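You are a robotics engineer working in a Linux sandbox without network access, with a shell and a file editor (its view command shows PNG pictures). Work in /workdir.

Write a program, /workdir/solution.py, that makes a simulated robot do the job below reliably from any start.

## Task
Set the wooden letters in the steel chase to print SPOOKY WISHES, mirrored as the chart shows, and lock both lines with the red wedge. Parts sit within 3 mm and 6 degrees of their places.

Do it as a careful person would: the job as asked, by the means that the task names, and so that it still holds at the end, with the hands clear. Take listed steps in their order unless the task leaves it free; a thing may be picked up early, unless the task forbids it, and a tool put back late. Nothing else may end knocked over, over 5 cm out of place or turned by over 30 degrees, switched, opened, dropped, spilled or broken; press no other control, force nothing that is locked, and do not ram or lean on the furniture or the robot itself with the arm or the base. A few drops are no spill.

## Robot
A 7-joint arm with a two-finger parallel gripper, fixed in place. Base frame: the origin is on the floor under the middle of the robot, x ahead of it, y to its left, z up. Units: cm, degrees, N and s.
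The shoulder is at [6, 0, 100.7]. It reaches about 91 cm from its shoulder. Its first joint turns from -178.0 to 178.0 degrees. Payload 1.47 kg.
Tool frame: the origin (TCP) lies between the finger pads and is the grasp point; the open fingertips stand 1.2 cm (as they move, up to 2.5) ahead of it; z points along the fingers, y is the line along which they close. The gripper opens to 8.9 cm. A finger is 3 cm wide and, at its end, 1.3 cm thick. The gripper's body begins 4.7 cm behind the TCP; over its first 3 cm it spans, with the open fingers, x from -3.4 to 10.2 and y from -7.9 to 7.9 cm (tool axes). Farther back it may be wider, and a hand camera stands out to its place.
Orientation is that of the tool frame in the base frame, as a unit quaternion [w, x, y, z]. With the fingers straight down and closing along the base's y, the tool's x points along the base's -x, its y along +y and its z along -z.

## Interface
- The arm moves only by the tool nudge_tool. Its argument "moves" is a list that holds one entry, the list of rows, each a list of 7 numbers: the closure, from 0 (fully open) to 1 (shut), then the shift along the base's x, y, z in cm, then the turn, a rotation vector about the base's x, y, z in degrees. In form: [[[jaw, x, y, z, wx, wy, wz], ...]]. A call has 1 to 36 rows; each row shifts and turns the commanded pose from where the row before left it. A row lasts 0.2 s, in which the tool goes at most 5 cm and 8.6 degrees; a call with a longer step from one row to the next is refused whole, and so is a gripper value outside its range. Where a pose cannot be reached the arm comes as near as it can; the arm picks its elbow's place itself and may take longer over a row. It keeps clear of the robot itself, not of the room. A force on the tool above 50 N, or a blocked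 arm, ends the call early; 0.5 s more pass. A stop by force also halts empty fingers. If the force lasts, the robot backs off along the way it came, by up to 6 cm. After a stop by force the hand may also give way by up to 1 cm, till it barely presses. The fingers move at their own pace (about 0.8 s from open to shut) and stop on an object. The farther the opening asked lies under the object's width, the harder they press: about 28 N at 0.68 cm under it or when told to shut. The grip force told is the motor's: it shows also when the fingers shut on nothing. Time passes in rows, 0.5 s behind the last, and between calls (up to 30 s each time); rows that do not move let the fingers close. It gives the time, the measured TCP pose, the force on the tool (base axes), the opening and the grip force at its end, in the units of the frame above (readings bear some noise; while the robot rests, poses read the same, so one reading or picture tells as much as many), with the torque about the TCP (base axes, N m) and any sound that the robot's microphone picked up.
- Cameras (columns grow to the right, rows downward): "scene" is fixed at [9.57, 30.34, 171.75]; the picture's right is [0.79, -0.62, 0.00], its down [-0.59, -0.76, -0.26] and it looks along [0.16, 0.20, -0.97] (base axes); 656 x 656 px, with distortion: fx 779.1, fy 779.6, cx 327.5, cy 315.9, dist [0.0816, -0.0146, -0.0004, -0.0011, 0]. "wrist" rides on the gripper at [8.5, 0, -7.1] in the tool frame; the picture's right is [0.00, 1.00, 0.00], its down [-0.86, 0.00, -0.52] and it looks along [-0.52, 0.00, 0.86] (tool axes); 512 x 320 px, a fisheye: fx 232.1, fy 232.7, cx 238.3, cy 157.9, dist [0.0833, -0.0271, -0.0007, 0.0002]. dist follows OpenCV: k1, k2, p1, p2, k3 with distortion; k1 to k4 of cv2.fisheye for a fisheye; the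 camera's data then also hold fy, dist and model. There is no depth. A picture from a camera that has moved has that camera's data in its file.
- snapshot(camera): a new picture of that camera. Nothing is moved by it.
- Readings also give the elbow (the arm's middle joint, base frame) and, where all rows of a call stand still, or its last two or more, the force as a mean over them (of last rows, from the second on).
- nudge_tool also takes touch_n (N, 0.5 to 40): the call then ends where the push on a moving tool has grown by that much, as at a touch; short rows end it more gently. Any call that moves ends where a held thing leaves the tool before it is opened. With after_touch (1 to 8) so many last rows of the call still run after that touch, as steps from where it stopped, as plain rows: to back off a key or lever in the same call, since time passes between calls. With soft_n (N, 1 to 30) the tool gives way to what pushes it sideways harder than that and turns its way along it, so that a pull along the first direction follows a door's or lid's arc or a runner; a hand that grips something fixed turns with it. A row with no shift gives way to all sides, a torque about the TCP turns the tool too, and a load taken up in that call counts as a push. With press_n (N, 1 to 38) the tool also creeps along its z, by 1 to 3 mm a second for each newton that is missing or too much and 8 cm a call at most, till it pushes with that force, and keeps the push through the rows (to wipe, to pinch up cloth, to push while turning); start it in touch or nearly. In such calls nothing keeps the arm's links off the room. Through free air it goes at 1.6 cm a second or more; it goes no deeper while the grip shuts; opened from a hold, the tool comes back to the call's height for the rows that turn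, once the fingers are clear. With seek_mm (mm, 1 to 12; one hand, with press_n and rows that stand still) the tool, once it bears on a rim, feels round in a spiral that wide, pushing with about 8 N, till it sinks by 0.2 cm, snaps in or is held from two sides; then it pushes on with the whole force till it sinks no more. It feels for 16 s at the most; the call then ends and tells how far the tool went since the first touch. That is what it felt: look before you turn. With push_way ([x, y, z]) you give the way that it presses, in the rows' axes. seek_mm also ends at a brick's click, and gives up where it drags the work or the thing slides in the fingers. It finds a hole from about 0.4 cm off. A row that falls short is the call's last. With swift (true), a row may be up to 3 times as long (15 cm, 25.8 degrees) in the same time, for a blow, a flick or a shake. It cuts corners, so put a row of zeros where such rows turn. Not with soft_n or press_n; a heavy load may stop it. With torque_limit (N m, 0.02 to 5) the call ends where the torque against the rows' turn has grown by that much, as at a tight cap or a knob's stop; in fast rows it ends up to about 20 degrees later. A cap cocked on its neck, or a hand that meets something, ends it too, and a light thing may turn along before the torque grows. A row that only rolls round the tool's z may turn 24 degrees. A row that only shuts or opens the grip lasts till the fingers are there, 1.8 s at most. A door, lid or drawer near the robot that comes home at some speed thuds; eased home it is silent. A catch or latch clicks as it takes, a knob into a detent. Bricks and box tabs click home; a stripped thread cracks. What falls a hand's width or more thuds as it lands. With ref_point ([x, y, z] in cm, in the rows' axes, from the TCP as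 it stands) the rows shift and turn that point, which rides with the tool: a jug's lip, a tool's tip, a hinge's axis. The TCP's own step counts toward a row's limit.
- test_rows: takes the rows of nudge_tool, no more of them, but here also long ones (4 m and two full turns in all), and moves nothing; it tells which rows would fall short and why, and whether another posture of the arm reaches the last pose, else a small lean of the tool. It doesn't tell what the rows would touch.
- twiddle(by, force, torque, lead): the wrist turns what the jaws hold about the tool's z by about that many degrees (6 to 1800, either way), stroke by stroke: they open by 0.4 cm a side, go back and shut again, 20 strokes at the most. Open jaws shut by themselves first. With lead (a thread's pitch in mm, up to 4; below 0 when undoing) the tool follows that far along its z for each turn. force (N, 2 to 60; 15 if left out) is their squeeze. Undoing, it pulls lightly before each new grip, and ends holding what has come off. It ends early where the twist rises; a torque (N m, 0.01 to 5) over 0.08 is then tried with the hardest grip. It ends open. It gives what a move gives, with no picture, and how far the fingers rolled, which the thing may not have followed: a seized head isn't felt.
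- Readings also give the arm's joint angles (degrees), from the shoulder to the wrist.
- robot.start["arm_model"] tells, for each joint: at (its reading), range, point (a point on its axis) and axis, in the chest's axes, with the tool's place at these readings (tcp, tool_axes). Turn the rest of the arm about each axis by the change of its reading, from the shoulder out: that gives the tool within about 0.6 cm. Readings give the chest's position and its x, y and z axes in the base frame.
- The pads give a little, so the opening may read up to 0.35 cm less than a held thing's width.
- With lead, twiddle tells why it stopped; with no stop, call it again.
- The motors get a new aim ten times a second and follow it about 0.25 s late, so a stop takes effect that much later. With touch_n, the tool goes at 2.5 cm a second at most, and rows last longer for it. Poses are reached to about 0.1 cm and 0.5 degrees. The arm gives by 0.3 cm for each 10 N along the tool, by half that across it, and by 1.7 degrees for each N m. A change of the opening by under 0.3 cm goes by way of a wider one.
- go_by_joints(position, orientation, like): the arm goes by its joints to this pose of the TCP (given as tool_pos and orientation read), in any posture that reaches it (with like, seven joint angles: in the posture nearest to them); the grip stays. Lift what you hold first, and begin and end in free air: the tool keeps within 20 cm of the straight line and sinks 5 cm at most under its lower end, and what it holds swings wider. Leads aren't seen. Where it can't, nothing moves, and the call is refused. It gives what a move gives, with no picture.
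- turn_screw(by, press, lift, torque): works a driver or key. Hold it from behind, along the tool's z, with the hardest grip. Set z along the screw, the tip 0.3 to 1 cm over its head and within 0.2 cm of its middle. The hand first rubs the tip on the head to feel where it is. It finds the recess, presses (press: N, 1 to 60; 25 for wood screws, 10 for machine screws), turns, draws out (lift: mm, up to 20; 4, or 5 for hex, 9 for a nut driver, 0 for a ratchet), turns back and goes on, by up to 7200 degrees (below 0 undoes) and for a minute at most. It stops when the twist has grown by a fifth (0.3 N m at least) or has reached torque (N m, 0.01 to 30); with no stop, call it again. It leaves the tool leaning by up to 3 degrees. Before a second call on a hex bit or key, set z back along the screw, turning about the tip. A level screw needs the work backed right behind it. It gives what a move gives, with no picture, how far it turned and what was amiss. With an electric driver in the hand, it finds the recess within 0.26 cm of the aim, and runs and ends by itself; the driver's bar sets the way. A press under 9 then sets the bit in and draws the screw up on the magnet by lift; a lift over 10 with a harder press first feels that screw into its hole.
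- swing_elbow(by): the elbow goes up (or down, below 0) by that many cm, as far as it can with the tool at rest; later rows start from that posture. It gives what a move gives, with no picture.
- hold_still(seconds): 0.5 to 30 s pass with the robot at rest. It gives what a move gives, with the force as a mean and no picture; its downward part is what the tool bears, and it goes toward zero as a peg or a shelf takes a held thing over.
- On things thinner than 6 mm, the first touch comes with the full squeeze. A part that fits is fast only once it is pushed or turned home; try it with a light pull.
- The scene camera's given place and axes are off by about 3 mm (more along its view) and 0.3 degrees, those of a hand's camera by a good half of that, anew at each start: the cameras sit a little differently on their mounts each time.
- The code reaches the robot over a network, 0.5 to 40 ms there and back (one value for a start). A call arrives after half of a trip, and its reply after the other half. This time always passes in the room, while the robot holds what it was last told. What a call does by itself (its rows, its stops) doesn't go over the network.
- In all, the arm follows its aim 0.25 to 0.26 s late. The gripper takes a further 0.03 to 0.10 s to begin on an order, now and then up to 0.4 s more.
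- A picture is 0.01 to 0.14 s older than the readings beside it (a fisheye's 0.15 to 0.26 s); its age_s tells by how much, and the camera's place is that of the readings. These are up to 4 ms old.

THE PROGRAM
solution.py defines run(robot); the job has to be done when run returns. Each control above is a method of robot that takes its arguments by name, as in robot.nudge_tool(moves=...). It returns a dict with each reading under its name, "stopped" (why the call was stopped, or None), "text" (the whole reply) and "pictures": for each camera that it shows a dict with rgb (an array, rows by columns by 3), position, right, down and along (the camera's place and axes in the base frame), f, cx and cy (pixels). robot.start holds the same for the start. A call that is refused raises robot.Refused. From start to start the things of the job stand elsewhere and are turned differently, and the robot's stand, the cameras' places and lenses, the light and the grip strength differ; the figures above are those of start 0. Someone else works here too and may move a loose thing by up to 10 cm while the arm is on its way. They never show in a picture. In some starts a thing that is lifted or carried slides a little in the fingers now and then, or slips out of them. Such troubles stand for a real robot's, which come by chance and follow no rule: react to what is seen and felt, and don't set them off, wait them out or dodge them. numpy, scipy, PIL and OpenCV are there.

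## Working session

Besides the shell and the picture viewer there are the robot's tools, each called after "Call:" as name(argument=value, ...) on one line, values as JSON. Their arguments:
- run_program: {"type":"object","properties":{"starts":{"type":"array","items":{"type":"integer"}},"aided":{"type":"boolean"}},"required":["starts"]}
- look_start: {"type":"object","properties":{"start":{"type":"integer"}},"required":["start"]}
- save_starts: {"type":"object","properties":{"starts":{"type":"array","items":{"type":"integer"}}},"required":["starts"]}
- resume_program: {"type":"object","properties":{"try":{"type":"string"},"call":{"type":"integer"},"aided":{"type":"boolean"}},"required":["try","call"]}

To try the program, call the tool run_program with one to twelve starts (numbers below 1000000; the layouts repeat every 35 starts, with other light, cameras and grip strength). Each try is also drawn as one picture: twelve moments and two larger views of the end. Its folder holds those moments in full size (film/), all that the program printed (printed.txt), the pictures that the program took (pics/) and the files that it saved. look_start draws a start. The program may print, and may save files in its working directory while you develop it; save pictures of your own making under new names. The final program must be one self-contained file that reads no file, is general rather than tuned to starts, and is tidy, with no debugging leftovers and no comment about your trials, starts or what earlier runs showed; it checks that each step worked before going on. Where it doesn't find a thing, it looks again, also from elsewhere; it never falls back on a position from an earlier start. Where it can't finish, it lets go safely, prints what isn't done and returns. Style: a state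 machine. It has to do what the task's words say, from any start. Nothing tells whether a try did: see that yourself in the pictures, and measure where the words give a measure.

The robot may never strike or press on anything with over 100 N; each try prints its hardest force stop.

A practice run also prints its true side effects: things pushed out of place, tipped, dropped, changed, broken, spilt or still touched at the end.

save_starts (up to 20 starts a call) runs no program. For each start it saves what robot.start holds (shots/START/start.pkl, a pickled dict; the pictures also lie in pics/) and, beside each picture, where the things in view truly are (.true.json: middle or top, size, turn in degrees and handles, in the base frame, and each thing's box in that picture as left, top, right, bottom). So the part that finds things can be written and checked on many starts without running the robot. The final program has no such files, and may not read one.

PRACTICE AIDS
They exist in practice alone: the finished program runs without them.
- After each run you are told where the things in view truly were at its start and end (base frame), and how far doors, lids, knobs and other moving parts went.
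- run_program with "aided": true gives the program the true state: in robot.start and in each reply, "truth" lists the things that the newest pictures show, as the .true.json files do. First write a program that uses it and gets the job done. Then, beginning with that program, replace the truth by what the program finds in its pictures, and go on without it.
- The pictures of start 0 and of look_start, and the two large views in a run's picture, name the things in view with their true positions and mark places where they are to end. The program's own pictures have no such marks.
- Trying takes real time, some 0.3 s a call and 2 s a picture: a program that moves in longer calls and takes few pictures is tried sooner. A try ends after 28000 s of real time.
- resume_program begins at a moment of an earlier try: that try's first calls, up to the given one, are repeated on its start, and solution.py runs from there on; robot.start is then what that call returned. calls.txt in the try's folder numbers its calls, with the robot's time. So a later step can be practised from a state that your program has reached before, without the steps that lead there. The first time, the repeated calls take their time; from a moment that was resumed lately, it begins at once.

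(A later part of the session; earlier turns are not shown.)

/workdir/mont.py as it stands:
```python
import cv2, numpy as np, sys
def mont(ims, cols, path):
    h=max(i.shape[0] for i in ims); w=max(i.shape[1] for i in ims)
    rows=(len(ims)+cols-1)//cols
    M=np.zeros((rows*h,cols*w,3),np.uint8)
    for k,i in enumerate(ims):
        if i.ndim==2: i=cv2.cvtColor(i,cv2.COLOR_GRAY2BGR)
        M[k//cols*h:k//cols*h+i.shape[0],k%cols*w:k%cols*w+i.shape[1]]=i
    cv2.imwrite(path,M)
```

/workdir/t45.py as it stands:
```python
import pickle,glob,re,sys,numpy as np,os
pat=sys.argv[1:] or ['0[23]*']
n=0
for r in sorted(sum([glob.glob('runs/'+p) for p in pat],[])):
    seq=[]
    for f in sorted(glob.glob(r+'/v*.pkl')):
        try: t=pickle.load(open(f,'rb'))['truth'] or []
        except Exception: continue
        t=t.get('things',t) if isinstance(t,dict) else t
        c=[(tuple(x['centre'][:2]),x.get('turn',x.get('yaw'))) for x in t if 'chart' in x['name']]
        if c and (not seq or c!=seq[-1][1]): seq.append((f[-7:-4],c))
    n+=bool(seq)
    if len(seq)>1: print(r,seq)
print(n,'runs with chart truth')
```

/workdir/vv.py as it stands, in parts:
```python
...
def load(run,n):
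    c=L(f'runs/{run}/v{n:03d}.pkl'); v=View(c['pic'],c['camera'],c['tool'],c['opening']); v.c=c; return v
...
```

```bash
cd /workdir && cat src/e_arm.py; cat t50.py; cat t47.py
```

```text
# ---------------------------------------------------------------- the arm

ARM_ROOT = np.array([6.0, 0.0, 100.7])
WRIST_BACK, WRIST_REACH, KNUCKLE, ROLL_LIMIT = 24.7, 71.4, 12.5, 157.0
STIFFNESS = 20.0  # N per cm, sideways at a held part


class Trouble(Exception):
    """A step did not go as planned."""


def wrist_of(T):
    return carry(T, -Z * WRIST_BACK) - ARM_ROOT


def bearing_of(offset):
    return np.degrees(np.arctan2(offset[1], offset[0]))


def roll_of(T):
    """About where the last joint stands at a tool pose, with the elbow up."""
    forearm = (unit(wrist_of(T) * [1, 1, 0]) - 0.25 * Z) @ T[:3, :3]
    return -bearing_of(forearm)


def strain(T):
    """What a tool pose costs the arm: 0 with ease, infinite out of reach."""
    stretch, roll = np.linalg.norm(wrist_of(T)), abs(roll_of(T))
    if stretch > WRIST_REACH or roll > ROLL_LIMIT:
        return np.inf
    return 0.8 * ramp(stretch, WRIST_REACH - 2, WRIST_REACH) + 0.6 * ramp(roll, 125, ROLL_LIMIT)


def outlook(bearing, pitch):
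    """A tool pose high over the bench, with the camera outwards."""
    return level(ARM_ROOT, bearing) @ down([40, 0, 6], 180, pitch)


def swing_between(A, B):
    """The turn about the vertical from one tool pose to another, the way round that the last joint allows."""
    way = roll_of(A) - roll_of(B) + wrap(bearing_of(wrist_of(B)) - bearing_of(wrist_of(A)))
    return way + wrap(yaw_of(B) - yaw_of(A) - way)


def leg(A, B, step, turn_step=8.0):
    """Poses from A (left out) to B in a straight line."""
    swing = swing_between(A, B)
    lean, shift = turn_of(inv(A) @ spin(-Z * swing) @ B), B[:3, 3] - A[:3, 3]
    count = int(max(np.linalg.norm(shift) / step, (abs(swing) + np.linalg.norm(lean)) / turn_step)) + 1
    return [level(A[:3, 3] + share * shift, share * swing) @ pose(rotation=A[:3, :3]) @ spin(share * lean)
            for share in np.arange(1, count + 1) / count]


class Arm:
    """The robot, with the pose that it is told (aim) and the one that it reports (tool)."""

    def __init__(self, robot):
        self.robot = robot
        self.note(robot.start)
        self.take_over()
        self.jaw = max(0.0, 1 - self.opening / WIDEST)
        self.mount_errors, self.stop = [], None

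    def note(self, reply):
        w, *vector = reply["orientation"]
        self.tool = pose(reply["tool_pos"], Rotation.from_quat([*vector, w]).as_matrix())
        self.opening, self.joints = reply["opening"], reply["joint angles"]
        self.side_load = np.multiply(reply["ft_force"], [1, 1, 0])

    def take_over(self):
        """Aims from where the tool is; doubt is how much of the next miss at rest goes into the aim."""
        self.aim, self.doubt = self.tool, 0.8

    def rows(self, poses):
        return [[self.jaw, *(B[:3, 3] - A[:3, 3]).tolist(), *turn_of(B @ inv(A)).tolist()]
                for A, B in zip([self.aim] + poses, poses)]

    def can_reach(self, stops):
        poses = [T for A, B in zip([self.aim] + stops, stops) for T in leg(A, B, 40, 60)]
        return "would fall short" not in self.robot.test_rows(moves=[self.rows(poses[:36])])

    def follow(self, poses, **guard):
        """Runs through the poses; tells whether the tool got to the last one."""
        for first in range(0, len(poses), 36):
            batch = poses[first:first + 36]
            reply = self.robot.nudge_tool(moves=[self.rows(batch)], **guard)
            self.note(reply)
            self.stop = reply["stopped"] or "out of reach" in reply["text"] and "out of reach"
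            if self.stop:
                self.take_over()
                return False
            self.aim = batch[-1]
        return True

    def move(self, *stops, step=4.0, rest=2):
        """Goes through free air, halting briefly at each stop."""
        poses = [T for A, B in zip((self.aim, *stops), stops) if max(apart(A, B)) > 0.01
                 for T in leg(A, B, step) + [B]]
        if not self.follow(poses + [stops[-1]] * rest):
            raise Trouble(self.stop.split(";")[0])
        if rest:
            miss = inv(self.aim) @ self.tool
            self.aim = self.aim @ pose(self.doubt * miss[:3, 3]) @ spin(self.doubt * turn_of(miss))
            self.doubt = max(0.15, self.doubt / 2)

    def feel(self, goal, touch, step=0.2):
        """Goes slowly to the goal or till it touches; gives how far short it ends."""
        way = unit(goal[:3, 3] - self.aim[:3, 3])
        self.follow(leg(self.aim, goal, step), touch_n=touch)
        return (goal[:3, 3] - self.tool[:3, 3]) @ way

    def ease(self):
        """Gives way to what pushes the tool sideways."""
        for _ in range(3):
            if np.linalg.norm(self.side_load) > 1.8:
                self.follow([pose(self.side_load / STIFFNESS) @ self.aim] * 2)

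    def grip(self, opening):
        self.jaw = float(np.clip(1 - opening / WIDEST, 0, 1))
        self.follow([self.aim])

    def holds(self):
        """Whether something keeps the fingers from closing as far as they are told."""
        return self.opening > (1 - self.jaw) * WIDEST + 0.3

    @property
    def bent_back(self):
        """Whether the wrist is bent the other way than roll_of counts on."""
        return self.joints[5] < -20

    def elbow_up(self, T):
        """Goes by the joints to a pose high over the bench, in the posture that roll_of counts on."""
        x, y, z, w = Rotation.from_matrix(T[:3, :3]).as_quat().tolist()
        like = [float(bearing_of(wrist_of(T))), -15, 0, 115, 0, 60, float(roll_of(T))]
        self.note(self.robot.go_by_joints(position=T[:3, 3].tolist(), orientation=[w, x, y, z], like=like))
        self.take_over()

    def look(self, empty=True):
        """A view from the hand camera. The first ones with empty fingers tell how the camera really sits."""
        picture = self.robot.snapshot(camera="wrist")["pictures"]["wrist"]
        tool = pose((self.tool + camera_of(picture) @ inv(MOUNT))[:3, 3] / 2, self.tool[:3, :3])
        view = View(picture, tool @ MOUNT, tool, self.opening)
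        if empty and len(self.mount_errors) < 12:
            hand, view.hand = view.hand, [(T, solid) for T, solid in view.hand if solid.material != "finger"]
            seen, share = fit([view], tool, pad_shape(self.opening), (0.3, 0.3, 0.3, 0, 0, 0), axes=tool,
                              reaches=(7, 5, 3, 2))
            view.hand = hand
            if share > 0.55:
                self.mount_errors.append((inv(seen) @ tool)[:3, 3])
        if self.mount_errors:
            view.camera = tool @ pose(np.median(self.mount_errors, 0)) @ MOUNT
        return view


from t3 import *
np.set_printoptions(suppress=True,precision=1)
WW=L('worlds.pkl')
b=Bench(); b.chase,b.chart,b.holder,loose=WW[20]; b.loose=[Part(n,T) for n,T,_ in loose if n==WEDGE]
part=b.loose[0]
arm=NS(aim=b.chase@down([20,0,20],270,22),opening=1.2,can_reach=lambda st:True,bent_back=False); P=Planner(arm,b)
p=P.plan_for(part); arm.aim=raised(p.pick,3)
f=lambda T:'%s %.0f t%.0f roll %.0f part %s'%(b.local(T[:3,3]),wrap(yaw_of(T)-yaw_of(b.chase)),tilt_of(T),roll_of(T),b.local(carry(T@inv(p.grasp.tool),middle_of(WEDGE))))
print(f(arm.aim),tilt_of(part.pose),b.local(b.holder[:3,3]))
for T in P.route(raised(p.place,HOVER),part,p.grasp): print(f(T))
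print(min(b.local(T[:3,3])[1] for k in WW for b.chase in [WW[k][0]] for n,T,_ in WW[k][3]))
from t3 import *
import re
def worlds():
    out={}
    for r in sorted(glob.glob('runs/0[23]*')):
        k=int(r.split('start')[1])%35
        for f in sorted(glob.glob(r+'/v*.pkl'))[:20]:
            try: v=L(f)
            except Exception: continue
            if v['plan'] and v['holder'] is not None and len(v['loose'])==13 and not v['lines'][0]:
                out[k]=(v['chase'],v['chart'],v['holder'],v['loose']); break
    return out
import os
if not os.path.exists('worlds.pkl'): pickle.dump(worlds(),open('worlds.pkl','wb'))
WW=L('worlds.pkl')
for s in sorted(WW)[int(sys.argv[1])::2]:
    b=Bench(); b.chase,b.chart,b.holder,loose=WW[s]; b.loose=[Part(n,T) for n,T,_ in loose]
    if hasattr(b,'sightings'): b.sightings=[b.chase]
    print(s,play(b),flush=True)
```

```bash
cd /workdir && grep -n "FRONT\|BACK\b" src/*.py | head -12 | cut -c1-170; sed -n 1,75p src/b_things.py; cat t3.py | head -60
```

```text
src/b_things.py:6:BACK = 19.0  # behind this line the desk's own things stand
src/b_things.py:7:FRONT = -4.5  # before this line a part that falls may go over the bench's edge
src/e_arm.py:4:WRIST_BACK, WRIST_REACH, KNUCKLE, ROLL_LIMIT = 24.7, 71.4, 12.5, 157.0
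src/e_arm.py:13:    return carry(T, -Z * WRIST_BACK) - ARM_ROOT
src/f_bench.py:68:        return max(0.0, np.max(back - BACK - np.interp(height, (10.5, 11.5, 16, 24), (0, 5, 5, 0))))
src/f_bench.py:116:            if self.local(T[:3, 3])[1] < BACK + 8 and not self.sunk(letter, T):
src/f_bench.py:179:                if -30 < x < 48 and -10 < y < BACK + 4 and all(np.linalg.norm(spot - other) > 3 for other in spots):
src/f_plan.py:285:            overhang = sum(max(0.0, FRONT - self.bench.local(points.mean(0))[1]) for points in carried)
# ---------------------------------------------------------------- the things on the bench

BENCH_HEIGHT = 75.0

# The chase's frame: x towards the closed end, y towards the upper line, z up from the mat.
BACK = 19.0  # behind this line the desk's own things stand
FRONT = -4.5  # before this line a part that falls may go over the bench's edge
LINES = ((2.35, "SPOOKY"), (-2.35, "WISHES"))
HALF_LENGTH, HALF_WIDTH, WALL, BAR = 6.99, 3.8, 1.3, 0.9
BED, RIM = 0.5, 1.65
HOLDER_FLOOR = 0.4
WEDGE_PLACE = pose([-6.17, 0, BED])

# A block's frame: at the middle of its foot, x across the letter, y towards its head.
WIDTHS = dict(S=1.8, P=1.96, O=2.12, K=2.27, Y=2.03, W=3.1, I=1.33, H=2.37, E=1.89)
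BODY, SHOULDER, TYPE_HIGH = 2.8, 2.15, 2.3
WEDGE = "wedge"
EITHER_WAY = ("O", "I", "H", WEDGE)  # the same after half a turn

# The raised, mirrored letters as seen from above, in hundredths of a cm.
OUTLINES = {
    "S": "-68,98 -51,110 -26,117 2,118 33,115 55,103 69,81 75,51 71,17 55,-7 33,-22 8,-36 -2,-47 "
         "0,-58 9,-61 18,-56 22,-44 73,-44 73,-101 52,-111 27,-116 -1,-118 -31,-113 -56,-98 "
         "-72,-74 -77,-44 -71,-11 -53,13 -28,29 -3,40 4,49 1,58 -9,60 -18,56 -22,46 -68,46",
    "P": "83,116 83,68 70,68 70,-66 84,-66 84,-116 -16,-116 -16,-66 2,-66 2,-23 -32,-22 -57,-13 "
         "-76,6 -84,31 -84,62 -75,92 -56,110 -27,116 / 2,68 2,19 -7,20 -16,28 -18,45 -16,60 -8,67",
    "O": "25,116 58,107 81,82 90,35 90,-35 81,-82 58,-107 25,-116 -25,-116 -58,-107 -81,-82 "
         "-90,-35 -90,35 -81,82 -58,107 -25,116 / 8,63 16,48 16,-48 8,-63 -8,-63 -16,-48 -16,48 "
         "-8,63",
    "K": "-96,116 -6,116 -6,68 -14,68 21,29 21,68 8,68 8,116 98,116 98,67 85,67 85,-67 97,-67 "
         "97,-118 7,-118 7,-67 18,-67 18,-32 8,-32 -34,-118 -99,-118 -99,-67 -82,-65 -43,24 -84,68 "
         "-96,68",
    "Y": "-87,117 -18,117 -18,68 -22,68 -7,21 8,68 1,68 1,117 86,117 86,69 77,69 32,-37 32,-62 "
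         "43,-62 43,-117 -43,-117 -43,-62 -31,-62 -31,-37 -74,69 -87,69",
    "W": "-141,117 -65,117 -65,66 -69,66 -61,-6 -41,117 28,117 48,-6 59,66 50,66 50,117 140,117 "
         "140,66 128,66 93,-117 23,-117 -2,11 -26,-117 -96,-117 -131,66 -141,66",
    "I": "52,116 52,67 38,67 38,-67 52,-67 52,-116 -52,-116 -52,-67 -38,-67 -38,67 -52,67 -52,116",
    "H": "17,20 17,66 5,66 5,116 104,116 104,68 92,68 92,-68 104,-68 104,-116 5,-116 5,-69 17,-69 "
         "17,-19 -17,-19 -17,-69 -5,-69 -5,-116 -104,-116 -104,-68 -92,-68 -92,68 -104,68 -104,116 "
         "-5,116 -5,66 -17,66 -17,20",
    "E": "-79,116 79,116 79,68 67,68 67,-63 79,-63 79,-117 -79,-117 -79,-21 -26,-21 -26,-63 3,-63 "
         "3,-13 -18,-13 -18,21 3,21 3,69 -26,69 -26,27 -79,27",
}
GLYPHS = {letter: [np.array([pair.split(",") for pair in ring.split()], float) / 100
                   for ring in rings.split("/")] for letter, rings in OUTLINES.items()}
CANVAS = grid((-2.4, 2.4), (-2.4, 2.4), TYPE_HIGH, 0.04)


@functools.cache
def glyph_image(letter):
    """A letter's ink on CANVAS."""
    fine = np.zeros((4 * len(CANVAS),) * 2, np.uint8)
    rings = [np.int32(np.rint((ring - CANVAS[0, 0, :2]) * 100 + 1.5)) for ring in GLYPHS[letter]]
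    return cv2.resize(np.float32(cv2.fillPoly(fine, rings, 1)), CANVAS.shape[:2], interpolation=cv2.INTER_AREA)


class Block(Solid):
    """A wooden block with its letter on top."""

    def __init__(self, letter):
        half = WIDTHS[letter] / 2
        super().__init__(box((-half, half), (-BODY / 2, BODY / 2), (0, SHOULDER), "wood", 0.05).corners, "wood")
        self.letter = letter

    def material_at(self, points):
        inked = read(glyph_image(self.letter), (points - CANVAS[0, 0]) / 0.04) > 0.5
        return np.where(inked & (points[:, 2] > SHOULDER - 0.02), "ink", "wood")


def chase_shape():
    long, wide = HALF_LENGTH + WALL, HALF_WIDTH + WALL
    walls = [((-long, long), (side * HALF_WIDTH, side * wide)) for side in (-1, 1)]
    walls += [((side * HALF_LENGTH, side * long), (-wide, wide)) for side in (-1, 1)]
    walls.append(((-5.17, long), (-BAR, BAR)))
    bed = box((-long + 0.3, long - 0.3), (-wide + 0.3, wide - 0.3), (0, BED), "bed")
from tv import *
from types import SimpleNamespace as NS
W=L('world010.pkl')
def world(s):
    C,K,H,Tw=W[s]; b=Bench(); b.chase,b.chart,b.holder=C,K,H
    for x in json.load(open(f'shots/{s}/pics/000_scene.true.json'))['things']:
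        if 'letter' in x['name']: b.loose.append(Part(x['name'].split()[1].upper(),level([*x['centre'][:2],75],x['yaw'])))
        if 'wedge' in x['name']: b.loose.append(Part(WEDGE,Tw if x['tilt']>5 else level([*x['centre'][:2],x['foot_top_z'][0]],x['yaw'])))
    return b
def play(b,only=None):
    arm=NS(aim=b.chase@down([20,0,20],270,22),opening=4.,can_reach=lambda st:True,bent_back=False); P=Planner(arm,b); out=[]
    for _ in range(24):
        if not b.wanted(): break
        name,line=next(iter(b.wanted().items())); part=[p for p in b.loose if p.name==name][0]
        t0=time.time(); plan=P.plan_for(part); dt=time.time()-t0
        if not plan: out.append(name+' NONE'); break
        g=plan.grasp.tool; pit=np.degrees(np.arcsin(plan.pick[2,0])); nv=''
        if name=='S': nv=next(('' if d==15.5 else ' v%d'%d for d in (15.5,18,22) if P.viewpoint(part.middle,d,(),STEEP) is not None),' NOVIEW')
        r1=None
        try:
            arm.opening=plan.opening; r1=P.route(raised(plan.pick,APPROACH)); arm.aim=raised(plan.pick,APPROACH); arm.opening=plan.grasp.width
            r2=P.route(raised(plan.goal@g,HOVER),part,plan.grasp); arm.aim=raised(plan.goal@g,HOVER); hh=max((T@inv(g))[2,3] for T in r2)-75; nv+=" r%.0fs"%(time.time()-t0-dt) if time.time()-t0-dt>5 else ""; my=min(b.local((T@inv(g))[:3,3])[1] for T in r2); nv+=" y%.0f"%my if my<min(-4.5,b.local(part.middle)[1]-1) else ""
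        except Trouble: hh=-1-(r1 is not None)
        intr=P.intrusion(plan.pick,plan.opening); cd=Obstacles(placed(b.chart,CHART)).distance(hand_at(plan.pick,plan.opening)[1]); nv+=' c%.1f'%cd if cd<1.05 else ''
        out.append('%s%s%s%d%s%s%s%s'%(name[0],'' if plan.final else '>mat','x' if abs(g[1,1])<.7 else '|',round(pit),' h%.0f'%hh if hh>5 or hh<0 else '',' i%.1f'%intr if intr>.3 else '',nv,' %.0fs'%dt if dt>8 else ''))
        if plan.final:
            b.loose.remove(part)
            if line is None: b.wedge=part
            else: part.pose=b.in_line(line,b.line_end(line)-WIDTHS[name]/2); b.lines[line].append(part)
            if only: break
        else: part.pose=plan.goal; part.handled=True
    return '%d: '%len(out)+', '.join(o for o in out if ' ' in o or '>' in o)
if __name__=='__main__':
  for s in [int(a) for a in sys.argv[1:]] or W: print(s,play(world(s)),flush=True)
```

```bash
cd /workdir && cat vm.py | head -20; python vm.py 038_start370 2 64 65 66 73; python t50.py
```

```text
import sys,cv2
from mont import mont
d=sys.argv[1]; ims=[]
for c in sys.argv[3:]:
    im=cv2.imread(f'/workdir/runs/{d}/pics/{int(c):03d}_wrist.png')
    if im is None: print('no',c); continue
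    cv2.putText(im,c,(5,20),0,0.7,(0,255,255),2); ims.append(im)
mont(ims,int(sys.argv[2]),'/workdir/m.png')
no 64
no 65
no 66
no 73
[46.  -9.9  5.9] -42 t120 roll -105 part [44.1 -8.2  3.8] 90.00000007244302 [39.5  1.4 -0. ]
[46.  -9.9  9.4] -42 t120 roll -105 part [44.1 -8.2  7.3]
[38.8 -0.4  9.4] -85 t150 roll -8 part [39.  -2.5  6.9]
[30.8 -0.4  8.2] -85 t150 roll 0 part [31.  -2.5  5.7]
-7.653426726572754[ WARN:0@0.010] global loadsave.cpp:275 findDecoder imread_('/workdir/runs/038_start370/pics/064_wrist.png'): can't open/read file: check file path/integrity
[ WARN:0@0.010] global loadsave.cpp:275 findDecoder imread_('/workdir/runs/038_start370/pics/065_wrist.png'): can't open/read file: check file path/integrity
[ WARN:0@0.010] global loadsave.cpp:275 findDecoder imread_('/workdir/runs/038_start370/pics/066_wrist.png'): can't open/read file: check file path/integrity
[ WARN:0@0.010] global loadsave.cpp:275 findDecoder imread_('/workdir/runs/038_start370/pics/073_wrist.png'): can't open/read file: check file path/integrity
Traceback (most recent call last):
  File "/workdir/vm.py", line 8, in <module>
    mont(ims,int(sys.argv[2]),'/workdir/m.png')
    ~~~~^^^^^^^^^^^^^^^^^^^^^^^^^^^^^^^^^^^^^^^
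  File "/workdir/mont.py", line 3, in mont
    h=max(i.shape[0] for i in ims); w=max(i.shape[1] for i in ims)
ValueError: max() iterable argument is empty
```

```bash
cd /workdir && ls runs/038_start370/pics | head -5; ls runs/038_start370/pics | wc -l; ls runs/038_start370/pics | tail -3; cat exp/dev.py | head -70; grep -n "view 6[456] " runs/038_start370/log.txt
```

```text
000_scene.json
000_scene.png
000_wrist.json
000_wrist.png
001_scene.json
226
602_wrist.png
604_wrist.json
604_wrist.png


# ================================================================ development wrapper
import pickle, time, traceback
np.set_printoptions(suppress=True, precision=2, linewidth=200)
_log = open('log.txt', 'w'); _J = None; _n = [0]; _t = [0.0]
def LOG(*a): print(*a, file=_log, flush=True)
def _uv(T):
    C = _J.bench.chase
    if C is None: return '%s yaw %.1f' % (T[:3, 3], yaw_of(T))
    return '%s yaw %.1f tilt %.0f' % (carry(inv(C), T[:3, 3]), wrap(yaw_of(T) - yaw_of(C)), tilt_of(T))
class Spy:
    def __init__(s, r): s.r = r; s.start = r.start; s.Refused = r.Refused; s.calls = 0; s.truth = None
    def __getattr__(s, name):
        def f(**k):
            out = getattr(s.r, name)(**k); s.calls += 1
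            if name == 'snapshot': s.pic = out['pictures'][k['camera']]; s.truth = out.get('truth')
            elif name == 'test_rows':
                if 'would fall short' in out: LOG('    #%d test' % s.calls, str(out['would fall short'])[:140])
            else:
                _t[0] = out['time']; w, *v = out['orientation']; T = pose(out['tool_pos'], Rotation.from_quat([*v, w]).as_matrix())
                C = _J.bench.chase; R = np.eye(3) if C is None else C[:3, :3]
                LOG('    #%d %.0fs' % (s.calls, out['time']), name if name != 'nudge_tool' else 'n%d' % len(k['moves'][0]), k.get('touch_n', ''), _uv(T), 'F', (np.array(out['ft_force']) @ R).round(0), 'op', out['opening'],
                    'J', np.round(out['joint angles']).astype(int)[[2, 4, 5, 6]], (out['stopped'] or '')[:70], 'SHORT' * ('out of reach' in out['text']), *[v for k2, v in out.items() if 'sound' in k2])
            return out
        return f
def _wrap_state(name):
    f = getattr(Job, name)
    def g(self):
        p = self.plan; t0 = time.process_time()
        LOG('%s %s' % (name.upper(), p.part.name if p else ''))
        try: r = f(self)
        except (Trouble, self.robot.Refused): raise
        except Exception: print('CRASH', traceback.format_exc()[-500:]); raise
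        p = self.plan
        if name in ('choose', 'approach', 'put_aside') and p: LOG('  plan', p.part.name, _uv(p.part.pose), '| G', p.grasp.tool[:3, 3], 'yaw %.1f tilt %.1f' % (yaw_of(p.grasp.tool), 180 - tilt_of(p.grasp.tool)), 'op %.1f' % p.opening, '| goal', _uv(p.goal), p.final, 'cpu %.1f' % (time.process_time() - t0))
        if name in ('survey', 'search'): LOG('  loose', *['%s%s%.0f/%.2f' % (q.name, self.bench.local(q.middle)[:2].round(0), tilt_of(q.pose), q.trust) for q in self.bench.loose], 'missing', self.bench.missing())
        if name == 'locate' and self.bench.chase is not None: LOG('  chase', self.bench.chase[:3, 3], yaw_of(self.bench.chase), 'chart', _uv(self.bench.chart))
        if name == 'check': LOG('  slack %.2f' % max(map(self.bench.slack, (0, 1)), key=abs))
        return r
    g.__name__ = name; setattr(Job, name, g)
for _s in 'locate survey search choose make_room study approach grasp bring put_aside insert slide set_down release check unwind close_gap recover drop_off retire'.split():
    _wrap_state(_s)
_look = Arm.look
def _look2(self, empty=True):
    assert _n[0] < 400, 'too many views'
    v = _look(self, empty); _n[0] += 1; b = _J.bench; P = lambda q: (q.name, q.pose, q.trust)
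    pickle.dump(dict(pic=self.robot.pic, camera=v.camera, tool=v.tool, opening=self.opening, truth=self.robot.truth, chase=b.chase, chart=b.chart, holder=b.holder,
                     loose=[P(q) for q in b.loose], lines=[[P(q) for q in l] for l in b.lines], plan=_J.plan and (P(_J.plan.part), _J.plan.grasp.tool, _J.plan.goal, _J.plan.line)), open('v%03d.pkl' % _n[0], 'wb'))
    LOG('    #%d view %d' % (self.robot.calls, _n[0]), np.median(self.mount_errors, 0) if _n[0] in (1, 12) and self.mount_errors else '')
    return v
Arm.look = _look2
def _spy(name, show):
    f = globals()[name]
    def g(*a, **k):
        r = f(*a, **k); LOG('     ', name, show(a, r)); return r
    globals()[name] = g
def _true(name, T):
    t = _J.robot.truth or []; t = t.get('things', t) if isinstance(t, dict) else t; c = carry(T, Z * (2 if name == WEDGE else 1.15))
    t = [x for x in t if ('wedge' if name == WEDGE else 'letter ' + name.lower()) in x['name']]
    if not t: return ''
    x = min(t, key=lambda x: np.linalg.norm(x['centre'] - c)); return 'err %.1f t%.0f/%s' % (np.linalg.norm(x['centre'] - c), tilt_of(T), x['tilt'])
_spy('find_loose', lambda a, r: '%s %.2f %s | %s spot %s' % (a[1], r[0], _true(a[1], r[1]), _uv(r[1]), a[2].tolist()))
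_spy('read_block', lambda a, r: '%.2f %s %s flip %.3f' % (r[0], r[1], _uv(r[2]), r[0] - match_letter(a[0], r[1], r[2] @ spin(Z * 180), 0)[1]))
_refit = Job.refit_chase
def _refit2(self, view):
    old = self.bench.chase; _refit(self, view); D = inv(old) @ self.bench.chase
    LOG('      refit', D[:2, 3], '%.2f' % yaw_of(D), self.bench.chase[:2, 3], '%.2f' % yaw_of(self.bench.chase))
Job.refit_chase = _refit2
_print = print
512:    #414 view 64 
520:    #419 view 65 
535:    #432 view 66 
```

```bash
cd /workdir && cat > vp.py <<'E'
import sys,cv2,pickle
from mont import mont
d=sys.argv[1]; ims=[]
for c in sys.argv[3:]:
    v=pickle.load(open(f'/workdir/runs/{d}/v{int(c):03d}.pkl','rb')); im=v['pic']['rgb'][...,::-1].copy()
    cv2.putText(im,c,(5,20),0,0.7,(0,255,255),2); ims.append(im)
mont(ims,int(sys.argv[2]),'/workdir/m.png')
E
python vp.py 038_start370 2 5 65 66 75
```

```text
(no output)
```

View /workdir/m.png

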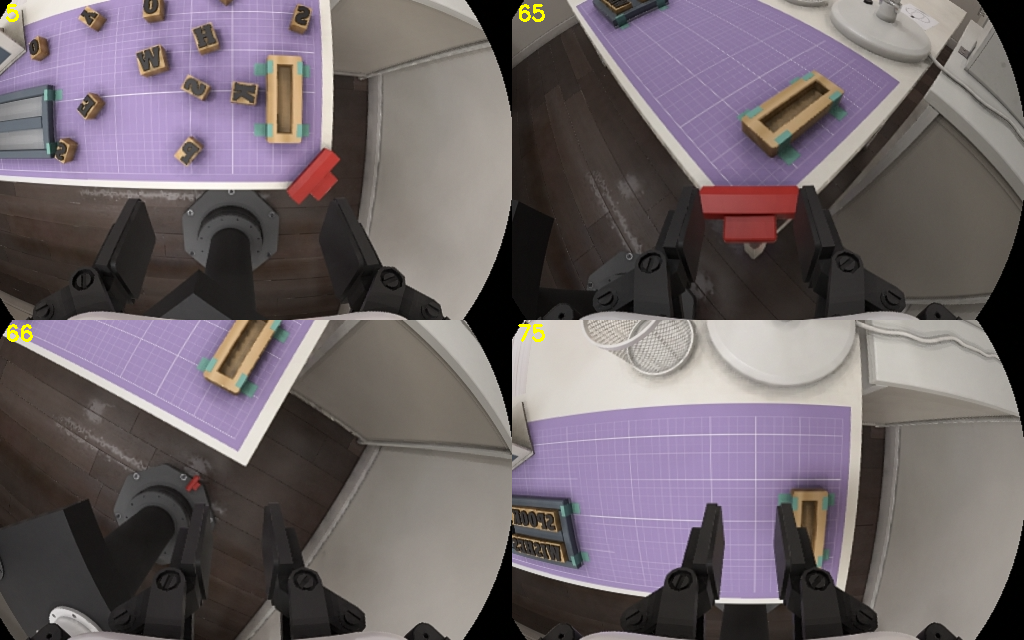

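```bash
cd /workdir && grep -n "no clear way" runs/038_start359/log.txt; n=$(grep -n "no clear way" runs/038_start359/log.txt | head -1 | cut -d: -f1); sed -n "1,$((n+900))p" runs/038_start359/log.txt | grep -v " test " | awk '/no clear way/ && !f {f=NR} {a[NR]=$0} END{for(i=f-16;i<f+32;i++)print a[i]}' | cut -c1-170; grep " test " runs/038_start359/log.txt | sed 's/#[0-9]*//; s/[0-9.]\+/N/g' | sort | uniq -c | sort -rn | head -4 | cut -c1-220
```

```text
720:PRINT bring: there is no clear way for the hand
1120:PRINT bring: there is no clear way for the hand
    #311 view 48 
      read_block 0.95 E [15.26 16.07 -0.  ] yaw 86.1 tilt 0 flip 0.168
  plan E [15.26 16.07 -0.  ] yaw 86.1 tilt 0 | G [-0.38 -0.25  3.58] yaw -146.0 tilt 30.0 op 4.7 | goal [16.   9.5  0. ] yaw 104.8 tilt 0 False cpu 25.5
APPROACH E
    #312 592s n1  [15.03 14.1   6.79] yaw -93.9 tilt 120 F [ 0. -1. -1.] op 4.68 J [ 31  40 -61 -29]  
    #313 596s n14  [15.45 15.56  6.52] yaw -60.0 tilt 150 F [0. 0. 1.] op 4.68 J [ 11  30   6 -46]  
    #314 view 49 
      read_block 0.93 E [15.25 16.01 -0.  ] yaw 85.8 tilt 0 flip 0.423
  plan E [15.25 16.01 -0.  ] yaw 85.8 tilt 0 | G [-1.98  0.    3.71] yaw -180.0 tilt 60.0 op 4.2 | goal [-2.93 -2.35  0.5 ] yaw 0.0 tilt 0 True cpu 5.8
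GRASP E
    #315 602s n1  [15.45 15.56  6.51] yaw -60.0 tilt 150 F [-0. -0.  1.] op 4.22 J [ 11  30   6 -46]  
    #316 606s n14  [15.17 13.87  6.74] yaw -94.4 tilt 120 F [0. 0. 0.] op 4.22 J [ 35  40 -64 -32]  
    #317 608s n9 5 [15.11 13.91  3.61] yaw -94.4 tilt 120 F [-0.  0.  0.] op 4.22 J [ 33  37 -66 -31]  
    #318 610s n1  [15.11 13.9   3.62] yaw -94.4 tilt 120 F [ 0. -0.  0.] op 2.82 J [ 33  37 -66 -31]  
    #319 612s n5  [15.09 13.87  6.7 ] yaw -94.4 tilt 120 F [-0. -0. -0.] op 2.82 J [ 35  40 -64 -32]  
BRING E
PRINT bring: there is no clear way for the hand
RECOVER E
    #634 648s n6  [14.95 13.88  8.67] yaw -94.4 tilt 120 F [ 1. -0. -1.] op 2.82 J [ 36  43 -62 -33]  
BRING E
PRINT bring: there is no clear way for the hand
RECOVER E
    #1031 687s n6  [15.15 13.84 10.84] yaw -94.4 tilt 120 F [1. 0. 0.] op 2.82 J [ 37  45 -60 -34]  
PUT_ASIDE E
  plan E [15.25 16.01 -0.  ] yaw 85.8 tilt 0 | G [-1.98  0.    3.71] yaw -180.0 tilt 60.0 op 2.8 | goal [16.   9.5  0. ] yaw 104.8 tilt 0 False cpu 0.0
BRING E
    #1034 690s n8  [16.37  7.46  7.47] yaw -75.3 tilt 120 F [-0.  0.  0.] op 2.82 J [ 37  10 -61 -26]  
SET_DOWN E
    #1035 692s n2  [16.37  7.46  7.48] yaw -75.2 tilt 120 F [ 0.  0. -1.] op 2.82 J [ 37  10 -61 -26]  
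    #1036 696s n19 4 [16.44  7.52  3.67] yaw -75.2 tilt 120 F [-0. -0. -0.] op 2.82 J [ 35   8 -66 -29]  
    #1037 697s n1  [16.46  7.52  3.66] yaw -75.1 tilt 120 F [0. 0. 1.] op 3.41 J [ 35   7 -66 -29]  
    #1038 699s n7  [16.49  7.49  6.68] yaw -75.1 tilt 120 F [-1.  1.  0.] op 3.41 J [ 37   9 -63 -27]  
CHECK E
    #1041 703s n13  [ 0.53 -7.75 12.88] yaw -90.0 tilt 158 F [ 0.  0. -0.] op 3.41 J [ 57 122 -54 -85]  
    #1042 view 50 
      refit [-0.02  0.06] -0.00 [15.75 52.55] -44.90
  slack 0.03
CHOOSE E
  plan E [15.97  9.37 -0.  ] yaw 104.8 tilt 0 | G [-1.98  0.    3.71] yaw -180.0 tilt 60.0 op 2.8 | goal [16.02  9.44  0.  ] yaw 104.8 tilt 0 False cpu 0.0
UNWIND E
    #1045 713s n11  [22.05 -3.4  18.18] yaw -90.0 tilt 158 F [-1. -0. -1.] op 3.41 J [  77  158  -40 -145]  
    #1046 view 51 
    #1049 724s n11  [23.13 -4.91 31.74] yaw -90.1 tilt 180 F [-0. -0.  1.] op 3.41 J [  80  148  -90 -141]  
    #1050 730s go_by_joints  [23.17 -4.71 31.64] yaw -80.1 tilt 180 F [ 0.  0. -0.] op 3.41 J [ 2  1 79 -1]  
CHOOSE E
  plan E [15.96  9.49 -0.  ] yaw 105.8 tilt 0 | G [-0.66  0.    3.63] yaw -180.0 tilt 0.0 op 4.2 | goal [-2.89 -2.35  0.5 ] yaw 0.0 tilt 0 True cpu 0.6
APPROACH E
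    #1052 732s n1  [23.13 -4.72 31.66] yaw -79.9 tilt 180 F [1. 1. 0.] op 4.21 J [ 3  1 79  0]  
    249      test row N, N, N (row N: joint N at its end (N is at the shoulder); short by N cm and N degrees; another posture of the arm reaches the last
    106      test row N, N (row N: joint N at its end (N is at the shoulder); short by N cm and N degrees; another posture of the arm reaches the last po
     87      test row N, N, N, N (row N: joint N at its end (N is at the shoulder); short by N cm and N degrees; another posture of the arm reaches the l
     84      test row N, N, N (row N: joint N at its end (N is at the shoulder); short by N cm and N degrees; another posture of the arm reaches the las
```

```bash
cd /workdir && sed -i 's/t\[:1500\]+.*/t[:int(__import__("os").environ.get("N",1500))])/' lg.sh && N=3500 ./lg.sh 038_start365; python t45.py '038_start365' 2>&1 | tail -8 | cut -c1-200
```

```text
038_start365: [wedge] sea[wedge 0.88 err 0.1 t0/0] stu #43 S [0.91S f0.011]x0 {#54 111s n5  [34.13  3.57  6.61]  row 5: SLIP; the comm} <<#54 grasp: row 5: SLIP>> rec sea[wedge 0.85 err 0.1 t0/0] stu #82 S [0.88S f0.009]x10 {#96 220s n36  [33.87  9.07  8.  ]  row 8: SLIP; the com} <<#96 bring: row 8: SLIP>> rec sea[wedge 0.90 err 0.0 t90/90][S 0.80 err 0.1 t90/90] #136 S |70>mat set stu #167 S [0.93S f0.010]x0 i(0.01) #194 P [0.97P]x0 i(2.03) clo(0.02) O|60 unw #263 O [0.89O]x0 i(2.08) clo(0.02) #293 K [0.93K]x0 i(2.22) clo(-0.00) #326 Y [0.97Y]|20>mat set #343 Y [0.96Y]x0 i(1.68) clo(-0.02) W|0 #397 I [0.91I]x10 i(1.96) clo(0.04) stu S|10 #458 H [0.93H]|60>mat set unw H|0 E|0 stu S|0 #561 wedge |135>mat set unw sea[wedge 0.90 err 0.0 t90/90] #609 wedge |110>mat set sea[wedge 0.91 err 0.0 t90/90] #921 wedge |90>mat {#934 2226s n5  [13.23  1.01  5.65]  row 5: SLIP;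 the co} <<#934 grasp: row 5: SLIP>> rec sea[wedge 0.90 err 0.1 t90/90] #955 wedge |90>mat set sea[wedge 0.91 err 0.0 t90/90] #992 wedge |60>mat set unw #1078 wedge |0 i(-0.06) <<#1108 DONE>> <<#1108 time 2477 calls 1108 views 152>>
runs/038_start365 [('002', [((14.1, 68.3), -45.0)]), ('039', [((14.9, 68.8), -41.0)])]
1 runs with chart truth
```

```bash
cd /workdir && awk '/view 37 /{f=1} f{print} /view 39 /{exit}' runs/038_start365/log.txt | grep -v " test " | cut -c1-150; echo; awk '/APPROACH wedge/{f=1} f{print}' runs/038_start365/log.txt | grep -E "plan|find_loose|^SET_DOWN|^PRINT|n1[0-9] 4|n2[0-9] 4|^UNW" | cut -c1-175
```

```text
    #230 view 37 
      refit [-0.18  0.04] -0.00 [12.22 56.17] -45.00
  slack 0.02
CHOOSE P
  plan O [24.58 12.78 -0.  ] yaw 32.8 tilt 0 | G [ 1.45 -0.    4.11] yaw -0.0 tilt 60.0 op 4.2 | goal [1.77 2.35 0.5 ] yaw 0.0 tilt 0 True cpu 4.4
APPROACH O
    #232 529s n1  [-0.74  2.25  7.04] yaw 90.1 tilt 170 F [ 0. -1.  0.] op 4.2 J [ 153   12   38 -148]  
    #234 540s n36  [20.43  7.75 12.17] yaw -104.7 tilt 132 F [-2. -1. -1.] op 4.2 J [128 132 -15 -77]  
    #235 543s n13  [23.37 11.59  7.27] yaw -147.1 tilt 120 F [-1. -1. -0.] op 4.2 J [142 153 -60 -68]  
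    #236 view 38 
      read_block 0.94 O [24.59 12.89 -0.  ] yaw 29.8 tilt 0 flip 0.000
  plan O [24.59 12.89 -0.  ] yaw 29.8 tilt 0 | G [ 1.45 -0.    4.11] yaw -0.0 tilt 60.0 op 4.2 | goal [1.77 2.35 0.5 ] yaw 0.0 tilt 0 True cpu 10.7
GRASP O
    #239 552s n6  [23.3  12.07  7.01] yaw -150.0 tilt 120 F [-0. -0.  0.] op 4.2 J [143 154 -66 -70]  
    #240 555s n9 5 [23.11 12.18  4.18] yaw -150.0 tilt 120 F [-0. -0. -1.] op 4.2 J [144 154 -66 -68]  
    #241 556s n1  [23.12 12.18  4.17] yaw -150.1 tilt 120 F [-0.  1. -1.] op 2.83 J [144 154 -66 -68]  
    #242 558s n5  [23.25 12.01  7.13] yaw -150.1 tilt 120 F [ 0. -1. -0.] op 2.83 J [143 154 -66 -69]  
BRING O
    #244 565s n24  [3.3  2.37 8.29] yaw -0.3 tilt 120 F [0. 1. 1.] op 2.83 J [149 -83 -79  38]  
INSERT O
    #245 view 39 

  plan wedge [30.87 13.11  0.79] yaw -37.7 tilt 90 | G [2.39 0.   2.98] yaw -0.0 tilt 135.0 op 5.0 | goal [29.72  7.51  0.79] yaw -83.8 tilt 90 False cpu 10.6
SET_DOWN wedge
    #578 1215s n19 4 [29.43 10.43  3.16] yaw -83.7 tilt 135 F [-0. -1.  2.] op 3.59 J [ 28  18 -39 -24]  
  plan wedge [29.76  7.48  0.79] yaw -83.8 tilt 90 | G [2.39 0.   2.98] yaw -0.0 tilt 135.0 op 5.0 | goal [29.72  7.51  0.79] yaw -83.8 tilt 90 False cpu 0.0
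UNWIND wedge
  plan wedge [29.76  7.48  0.79] yaw -83.8 tilt 90 | G [2.39 0.   2.98] yaw -0.0 tilt 135.0 op 5.0 | goal [29.72  7.51  0.79] yaw -83.8 tilt 90 False cpu 0.0
      find_loose wedge 0.90 err 0.0 t90/90 | [29.64  7.39  0.79] yaw -83.9 tilt 90 spot [39.737438435041284, 41.73877751037437, 76.40000000000049]
  plan wedge [29.64  7.39  0.79] yaw -83.9 tilt 90 | G [2.4  0.   3.68] yaw -0.0 tilt 110.0 op 5.0 | goal [29.74  1.51  0.79] yaw -83.0 tilt 90 False cpu 8.0
  plan wedge [29.73  7.5   0.79] yaw -84.1 tilt 90 | G [2.4  0.   3.68] yaw -0.0 tilt 110.0 op 5.0 | goal [29.74  1.51  0.79] yaw -83.0 tilt 90 False cpu 10.0
SET_DOWN wedge
    #626 1337s n19 4 [29.18  5.16  3.22] yaw -82.8 tilt 160 F [-0.  1.  2.] op 3.59 J [-11  24   4 -19]  
  plan wedge [29.64  1.52  0.79] yaw -83.0 tilt 90 | G [2.4  0.   3.68] yaw -0.0 tilt 110.0 op 5.0 | goal [29.74  1.51  0.79] yaw -83.0 tilt 90 False cpu 0.0
      find_loose wedge 0.91 err 0.0 t90/90 | [29.67  1.46  0.79] yaw -83.0 tilt 90 spot [35.13098655812479, 37.03581254930429, 76.40000000000062]
  plan wedge [29.67  1.46  0.79] yaw -83.0 tilt 90 | G [2.03 0.   4.1 ] yaw -0.0 tilt 90.0 op 5.0 | goal [25.44  0.05  0.79] yaw -77.4 tilt 90 False cpu 8.6
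  plan wedge [29.75  1.33  0.79] yaw -83.1 tilt 90 | G [2.03 0.   4.1 ] yaw -0.0 tilt 90.0 op 5.0 | goal [25.44  0.05  0.79] yaw -77.4 tilt 90 False cpu 8.1
SET_DOWN wedge
    #665 1444s n19 4 [24.44  4.07  2.81] yaw -77.4 tilt 180 F [-0.  1. -0.] op 3.61 J [-28  18  37 -13]  
  plan wedge [25.33  0.07  0.79] yaw -77.4 tilt 90 | G [2.03 0.   4.1 ] yaw -0.0 tilt 90.0 op 5.0 | goal [25.44  0.05  0.79] yaw -77.4 tilt 90 False cpu 0.0
      find_loose wedge 0.91 err 0.0 t90/90 | [25.4   0.15  0.79] yaw -77.8 tilt 90 spot [31.14915011149343, 39.25706158388575, 76.40000000000062]
  plan wedge [25.4   0.15  0.79] yaw -77.8 tilt 90 | G [2.03 0.   4.1 ] yaw -0.0 tilt 90.0 op 5.0 | goal [22.56  0.08  0.79] yaw -73.9 tilt 90 False cpu 7.5
  plan wedge [25.41  0.15  0.79] yaw -77.3 tilt 90 | G [2.03 0.   4.1 ] yaw -0.0 tilt 90.0 op 5.0 | goal [22.56  0.08  0.79] yaw -73.9 tilt 90 False cpu 10.1
SET_DOWN wedge
    #704 1550s n19 4 [21.16  3.93  2.81] yaw -74.0 tilt 180 F [0. 0. 0.] op 3.57 J [-31  21  38 -15]  
  plan wedge [22.3  -0.01  0.79] yaw -73.9 tilt 90 | G [2.03 0.   4.1 ] yaw -0.0 tilt 90.0 op 5.0 | goal [22.56  0.08  0.79] yaw -73.9 tilt 90 False cpu 0.0
      find_loose wedge 0.91 err 0.1 t90/90 | [22.31  0.07  0.79] yaw -73.6 tilt 90 spot [28.571301619921336, 41.7028932971791, 76.4000000000006]
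  plan wedge [22.31  0.07  0.79] yaw -73.6 tilt 90 | G [2.03 0.   4.1 ] yaw -0.0 tilt 90.0 op 5.0 | goal [21.1   1.59  0.79] yaw -72.7 tilt 90 False cpu 7.0
  plan wedge [22.47 -0.    0.79] yaw -73.5 tilt 90 | G [2.03 0.   4.1 ] yaw -0.0 tilt 90.0 op 5.0 | goal [21.1   1.59  0.79] yaw -72.7 tilt 90 False cpu 10.0
SET_DOWN wedge
    #743 1663s n19 4 [19.72  5.43  2.76] yaw -73.1 tilt 180 F [-0. -1.  0.] op 3.6 J [-41  32  43 -21] stopped in row 19: the force on the tool changed by as much as was ask 
  plan wedge [20.91  1.51  0.79] yaw -72.7 tilt 90 | G [2.03 0.   4.1 ] yaw -0.0 tilt 90.0 op 5.0 | goal [21.1   1.59  0.79] yaw -72.7 tilt 90 False cpu 0.0
      find_loose wedge 0.91 err 0.0 t90/90 | [20.92  1.4   0.79] yaw -72.8 tilt 90 spot [28.953100201696238, 44.01711622060031, 76.40000000000049]
  plan wedge [20.92  1.4   0.79] yaw -72.8 tilt 90 | G [2.03 0.   4.1 ] yaw -0.0 tilt 90.0 op 5.0 | goal [19.63  3.1   0.79] yaw -71.6 tilt 90 False cpu 7.6
  plan wedge [20.93  1.4   0.79] yaw -72.8 tilt 90 | G [2.03 0.   4.1 ] yaw -0.0 tilt 90.0 op 5.0 | goal [19.63  3.1   0.79] yaw -71.6 tilt 90 False cpu 11.1
SET_DOWN wedge
    #781 1778s n19 4 [18.29  6.83  2.79] yaw -71.6 tilt 180 F [-0. -0.  0.] op 3.59 J [-56  48  53 -31] stopped in row 19: the force on the tool changed by as much as was ask 
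  plan wedge [19.58  2.94  0.79] yaw -71.6 tilt 90 | G [2.03 0.   4.1 ] yaw -0.0 tilt 90.0 op 5.0 | goal [19.63  3.1   0.79] yaw -71.6 tilt 90 False cpu 0.0
      find_loose wedge 0.90 err 0.0 t90/90 | [19.61  3.14  0.79] yaw -71.2 tilt 90 spot [29.147879345909136, 45.587456408783964, 76.40000000000062]
  plan wedge [19.61  3.14  0.79] yaw -71.2 tilt 90 | G [2.03 0.   4.1 ] yaw -0.0 tilt 90.0 op 5.0 | goal [16.73  3.14  0.79] yaw -68.5 tilt 90 False cpu 6.7
  plan wedge [19.57  3.08  0.79] yaw -71.3 tilt 90 | G [2.03 0.   4.1 ] yaw -0.0 tilt 90.0 op 5.0 | goal [16.73  3.14  0.79] yaw -68.5 tilt 90 False cpu 11.5
SET_DOWN wedge
    #822 1900s n19 4 [15.18  6.76  2.91] yaw -68.5 tilt 180 F [ 0. -0.  0.] op 3.61 J [-61  54  57 -33]  
  plan wedge [16.69  2.95  0.79] yaw -68.5 tilt 90 | G [2.03 0.   4.1 ] yaw -0.0 tilt 90.0 op 5.0 | goal [16.73  3.14  0.79] yaw -68.5 tilt 90 False cpu 0.0
      find_loose wedge 0.91 err 0.1 t90/90 | [16.75  3.26  0.79] yaw -68.5 tilt 90 spot [27.227587243772234, 47.62855423789805, 76.4000000000006]
  plan wedge [16.75  3.26  0.79] yaw -68.5 tilt 90 | G [2.03 0.   4.1 ] yaw -0.0 tilt 90.0 op 5.0 | goal [15.26  4.65  0.79] yaw -67.6 tilt 90 False cpu 6.1
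  plan wedge [16.71  3.31  0.79] yaw -68.2 tilt 90 | G [2.03 0.   4.1 ] yaw -0.0 tilt 90.0 op 5.0 | goal [15.26  4.65  0.79] yaw -67.6 tilt 90 False cpu 10.2
SET_DOWN wedge
    #861 2010s n19 4 [13.82  8.34  2.96] yaw -67.5 tilt 180 F [ 1. -0. -0.] op 3.6 J [-58  51  57 -31]  
  plan wedge [15.39  4.56  0.79] yaw -67.6 tilt 90 | G [2.03 0.   4.1 ] yaw -0.0 tilt 90.0 op 5.0 | goal [15.26  4.65  0.79] yaw -67.6 tilt 90 False cpu 0.0
      find_loose wedge 0.91 err 0.0 t90/90 | [15.25  4.65  0.79] yaw -68.0 tilt 90 spot [26.715455323955798, 49.789984258557915, 76.4000000000006]
  plan wedge [15.25  4.65  0.79] yaw -68.0 tilt 90 | G [2.03 0.   4.1 ] yaw -0.0 tilt 90.0 op 5.0 | goal [15.37 -2.8   0.79] yaw -64.2 tilt 90 False cpu 7.0
  plan wedge [15.19  4.61  0.79] yaw -68.0 tilt 90 | G [2.03 0.   4.1 ] yaw -0.0 tilt 90.0 op 5.0 | goal [15.37 -2.8   0.79] yaw -64.2 tilt 90 False cpu 10.4
SET_DOWN wedge
    #898 2127s n19 4 [13.42  0.96  2.89] yaw -64.2 tilt 180 F [1. 0. 1.] op 3.61 J [-64  54  53 -36]  
  plan wedge [15.2  -2.73  0.79] yaw -64.2 tilt 90 | G [2.03 0.   4.1 ] yaw -0.0 tilt 90.0 op 5.0 | goal [15.37 -2.8   0.79] yaw -64.2 tilt 90 False cpu 0.0
      find_loose wedge 0.90 err 0.0 t90/90 | [15.26 -2.67  0.79] yaw -63.4 tilt 90 spot [21.802266305792454, 44.65757980768518, 76.40000000000062]
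  plan wedge [15.26 -2.67  0.79] yaw -63.4 tilt 90 | G [2.03 0.   4.1 ] yaw -0.0 tilt 90.0 op 5.0 | goal [21.19 -5.88  0.79] yaw -69.7 tilt 90 False cpu 4.8
  plan wedge [15.19 -2.69  0.79] yaw -63.3 tilt 90 | G [2.03 0.   4.1 ] yaw -0.0 tilt 90.0 op 5.0 | goal [21.19 -5.88  0.79] yaw -69.7 tilt 90 False cpu 6.1
PRINT grasp: stopped in row 5: the held thing left the tool
      find_loose wedge 0.90 err 0.1 t90/90 | [14.92 -2.02  0.79] yaw -61.9 tilt 90 spot [22.03491462993564, 45.326978630925076, 76.40000000000062]
  plan wedge [14.92 -2.02  0.79] yaw -61.9 tilt 90 | G [2.03 0.   4.1 ] yaw -0.0 tilt 90.0 op 5.0 | goal [21.19 -5.88  0.79] yaw -69.7 tilt 90 False cpu 5.3
  plan wedge [14.93 -1.97  0.79] yaw -62.0 tilt 90 | G [2.03 0.   4.1 ] yaw -0.0 tilt 90.0 op 5.0 | goal [21.19 -5.88  0.79] yaw -69.7 tilt 90 False cpu 11.6
SET_DOWN wedge
    #970 2328s n19 4 [19.83 -2.04  2.83] yaw -69.8 tilt 180 F [-0. -1.  2.] op 3.62 J [-58  40  40 -28]  
  plan wedge [21.24 -5.88  0.79] yaw -69.7 tilt 90 | G [2.03 0.   4.1 ] yaw -0.0 tilt 90.0 op 5.0 | goal [21.19 -5.88  0.79] yaw -69.7 tilt 90 False cpu 0.0
      find_loose wedge 0.91 err 0.0 t90/90 | [21.17 -5.9   0.79] yaw -69.7 tilt 90 spot [23.845985289336504, 38.21162876538989, 76.40000000000062]
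  plan wedge [21.17 -5.9   0.79] yaw -69.7 tilt 90 | G [2.81 0.   3.73] yaw -0.0 tilt 60.0 op 5.0 | goal [29.5 -2.5  0. ] yaw -82.0 tilt 0 False cpu 0.8
  plan wedge [21.15 -5.8   0.79] yaw -69.8 tilt 90 | G [2.81 0.   3.73] yaw -0.0 tilt 60.0 op 5.0 | goal [29.5 -2.5  0. ] yaw -82.0 tilt 0 False cpu 2.0
SET_DOWN wedge
    #1007 2409s n19 4 [29.7  -5.17  4.13] yaw -82.2 tilt 120 F [ 0. -1. -1.] op 3.59 J [-124    2  -91  -65] stopped in row 19: the force on the tool changed by as much as was
  plan wedge [29.32 -2.37 -0.  ] yaw -82.0 tilt 0 | G [2.81 0.   3.73] yaw -0.0 tilt 60.0 op 5.0 | goal [29.5 -2.5  0. ] yaw -82.0 tilt 0 False cpu 0.0
UNWIND wedge
  plan wedge [29.32 -2.37 -0.  ] yaw -82.0 tilt 0 | G [-0.    0.    4.98] yaw -0.0 tilt 0.0 op 5.0 | goal [-6.17  0.    0.5 ] yaw 0.0 tilt 0 True cpu 0.7
  plan wedge [29.29 -2.35 -0.  ] yaw -82.3 tilt 0 | G [-0.    0.    4.98] yaw -0.0 tilt 0.0 op 5.0 | goal [-6.17  0.    0.5 ] yaw 0.0 tilt 0 True cpu 3.0
  plan wedge [-6.12  0.    0.5 ] yaw 0.0 tilt 0 | G [-0.    0.    4.98] yaw -0.0 tilt 0.0 op 5.0 | goal [-6.23 -0.05  0.5 ] yaw -0.1 tilt 0 True cpu 0.0
PRINT SPOOKY WISHES is set and locked.
PRINT time 2477 calls 1108 views 152
```

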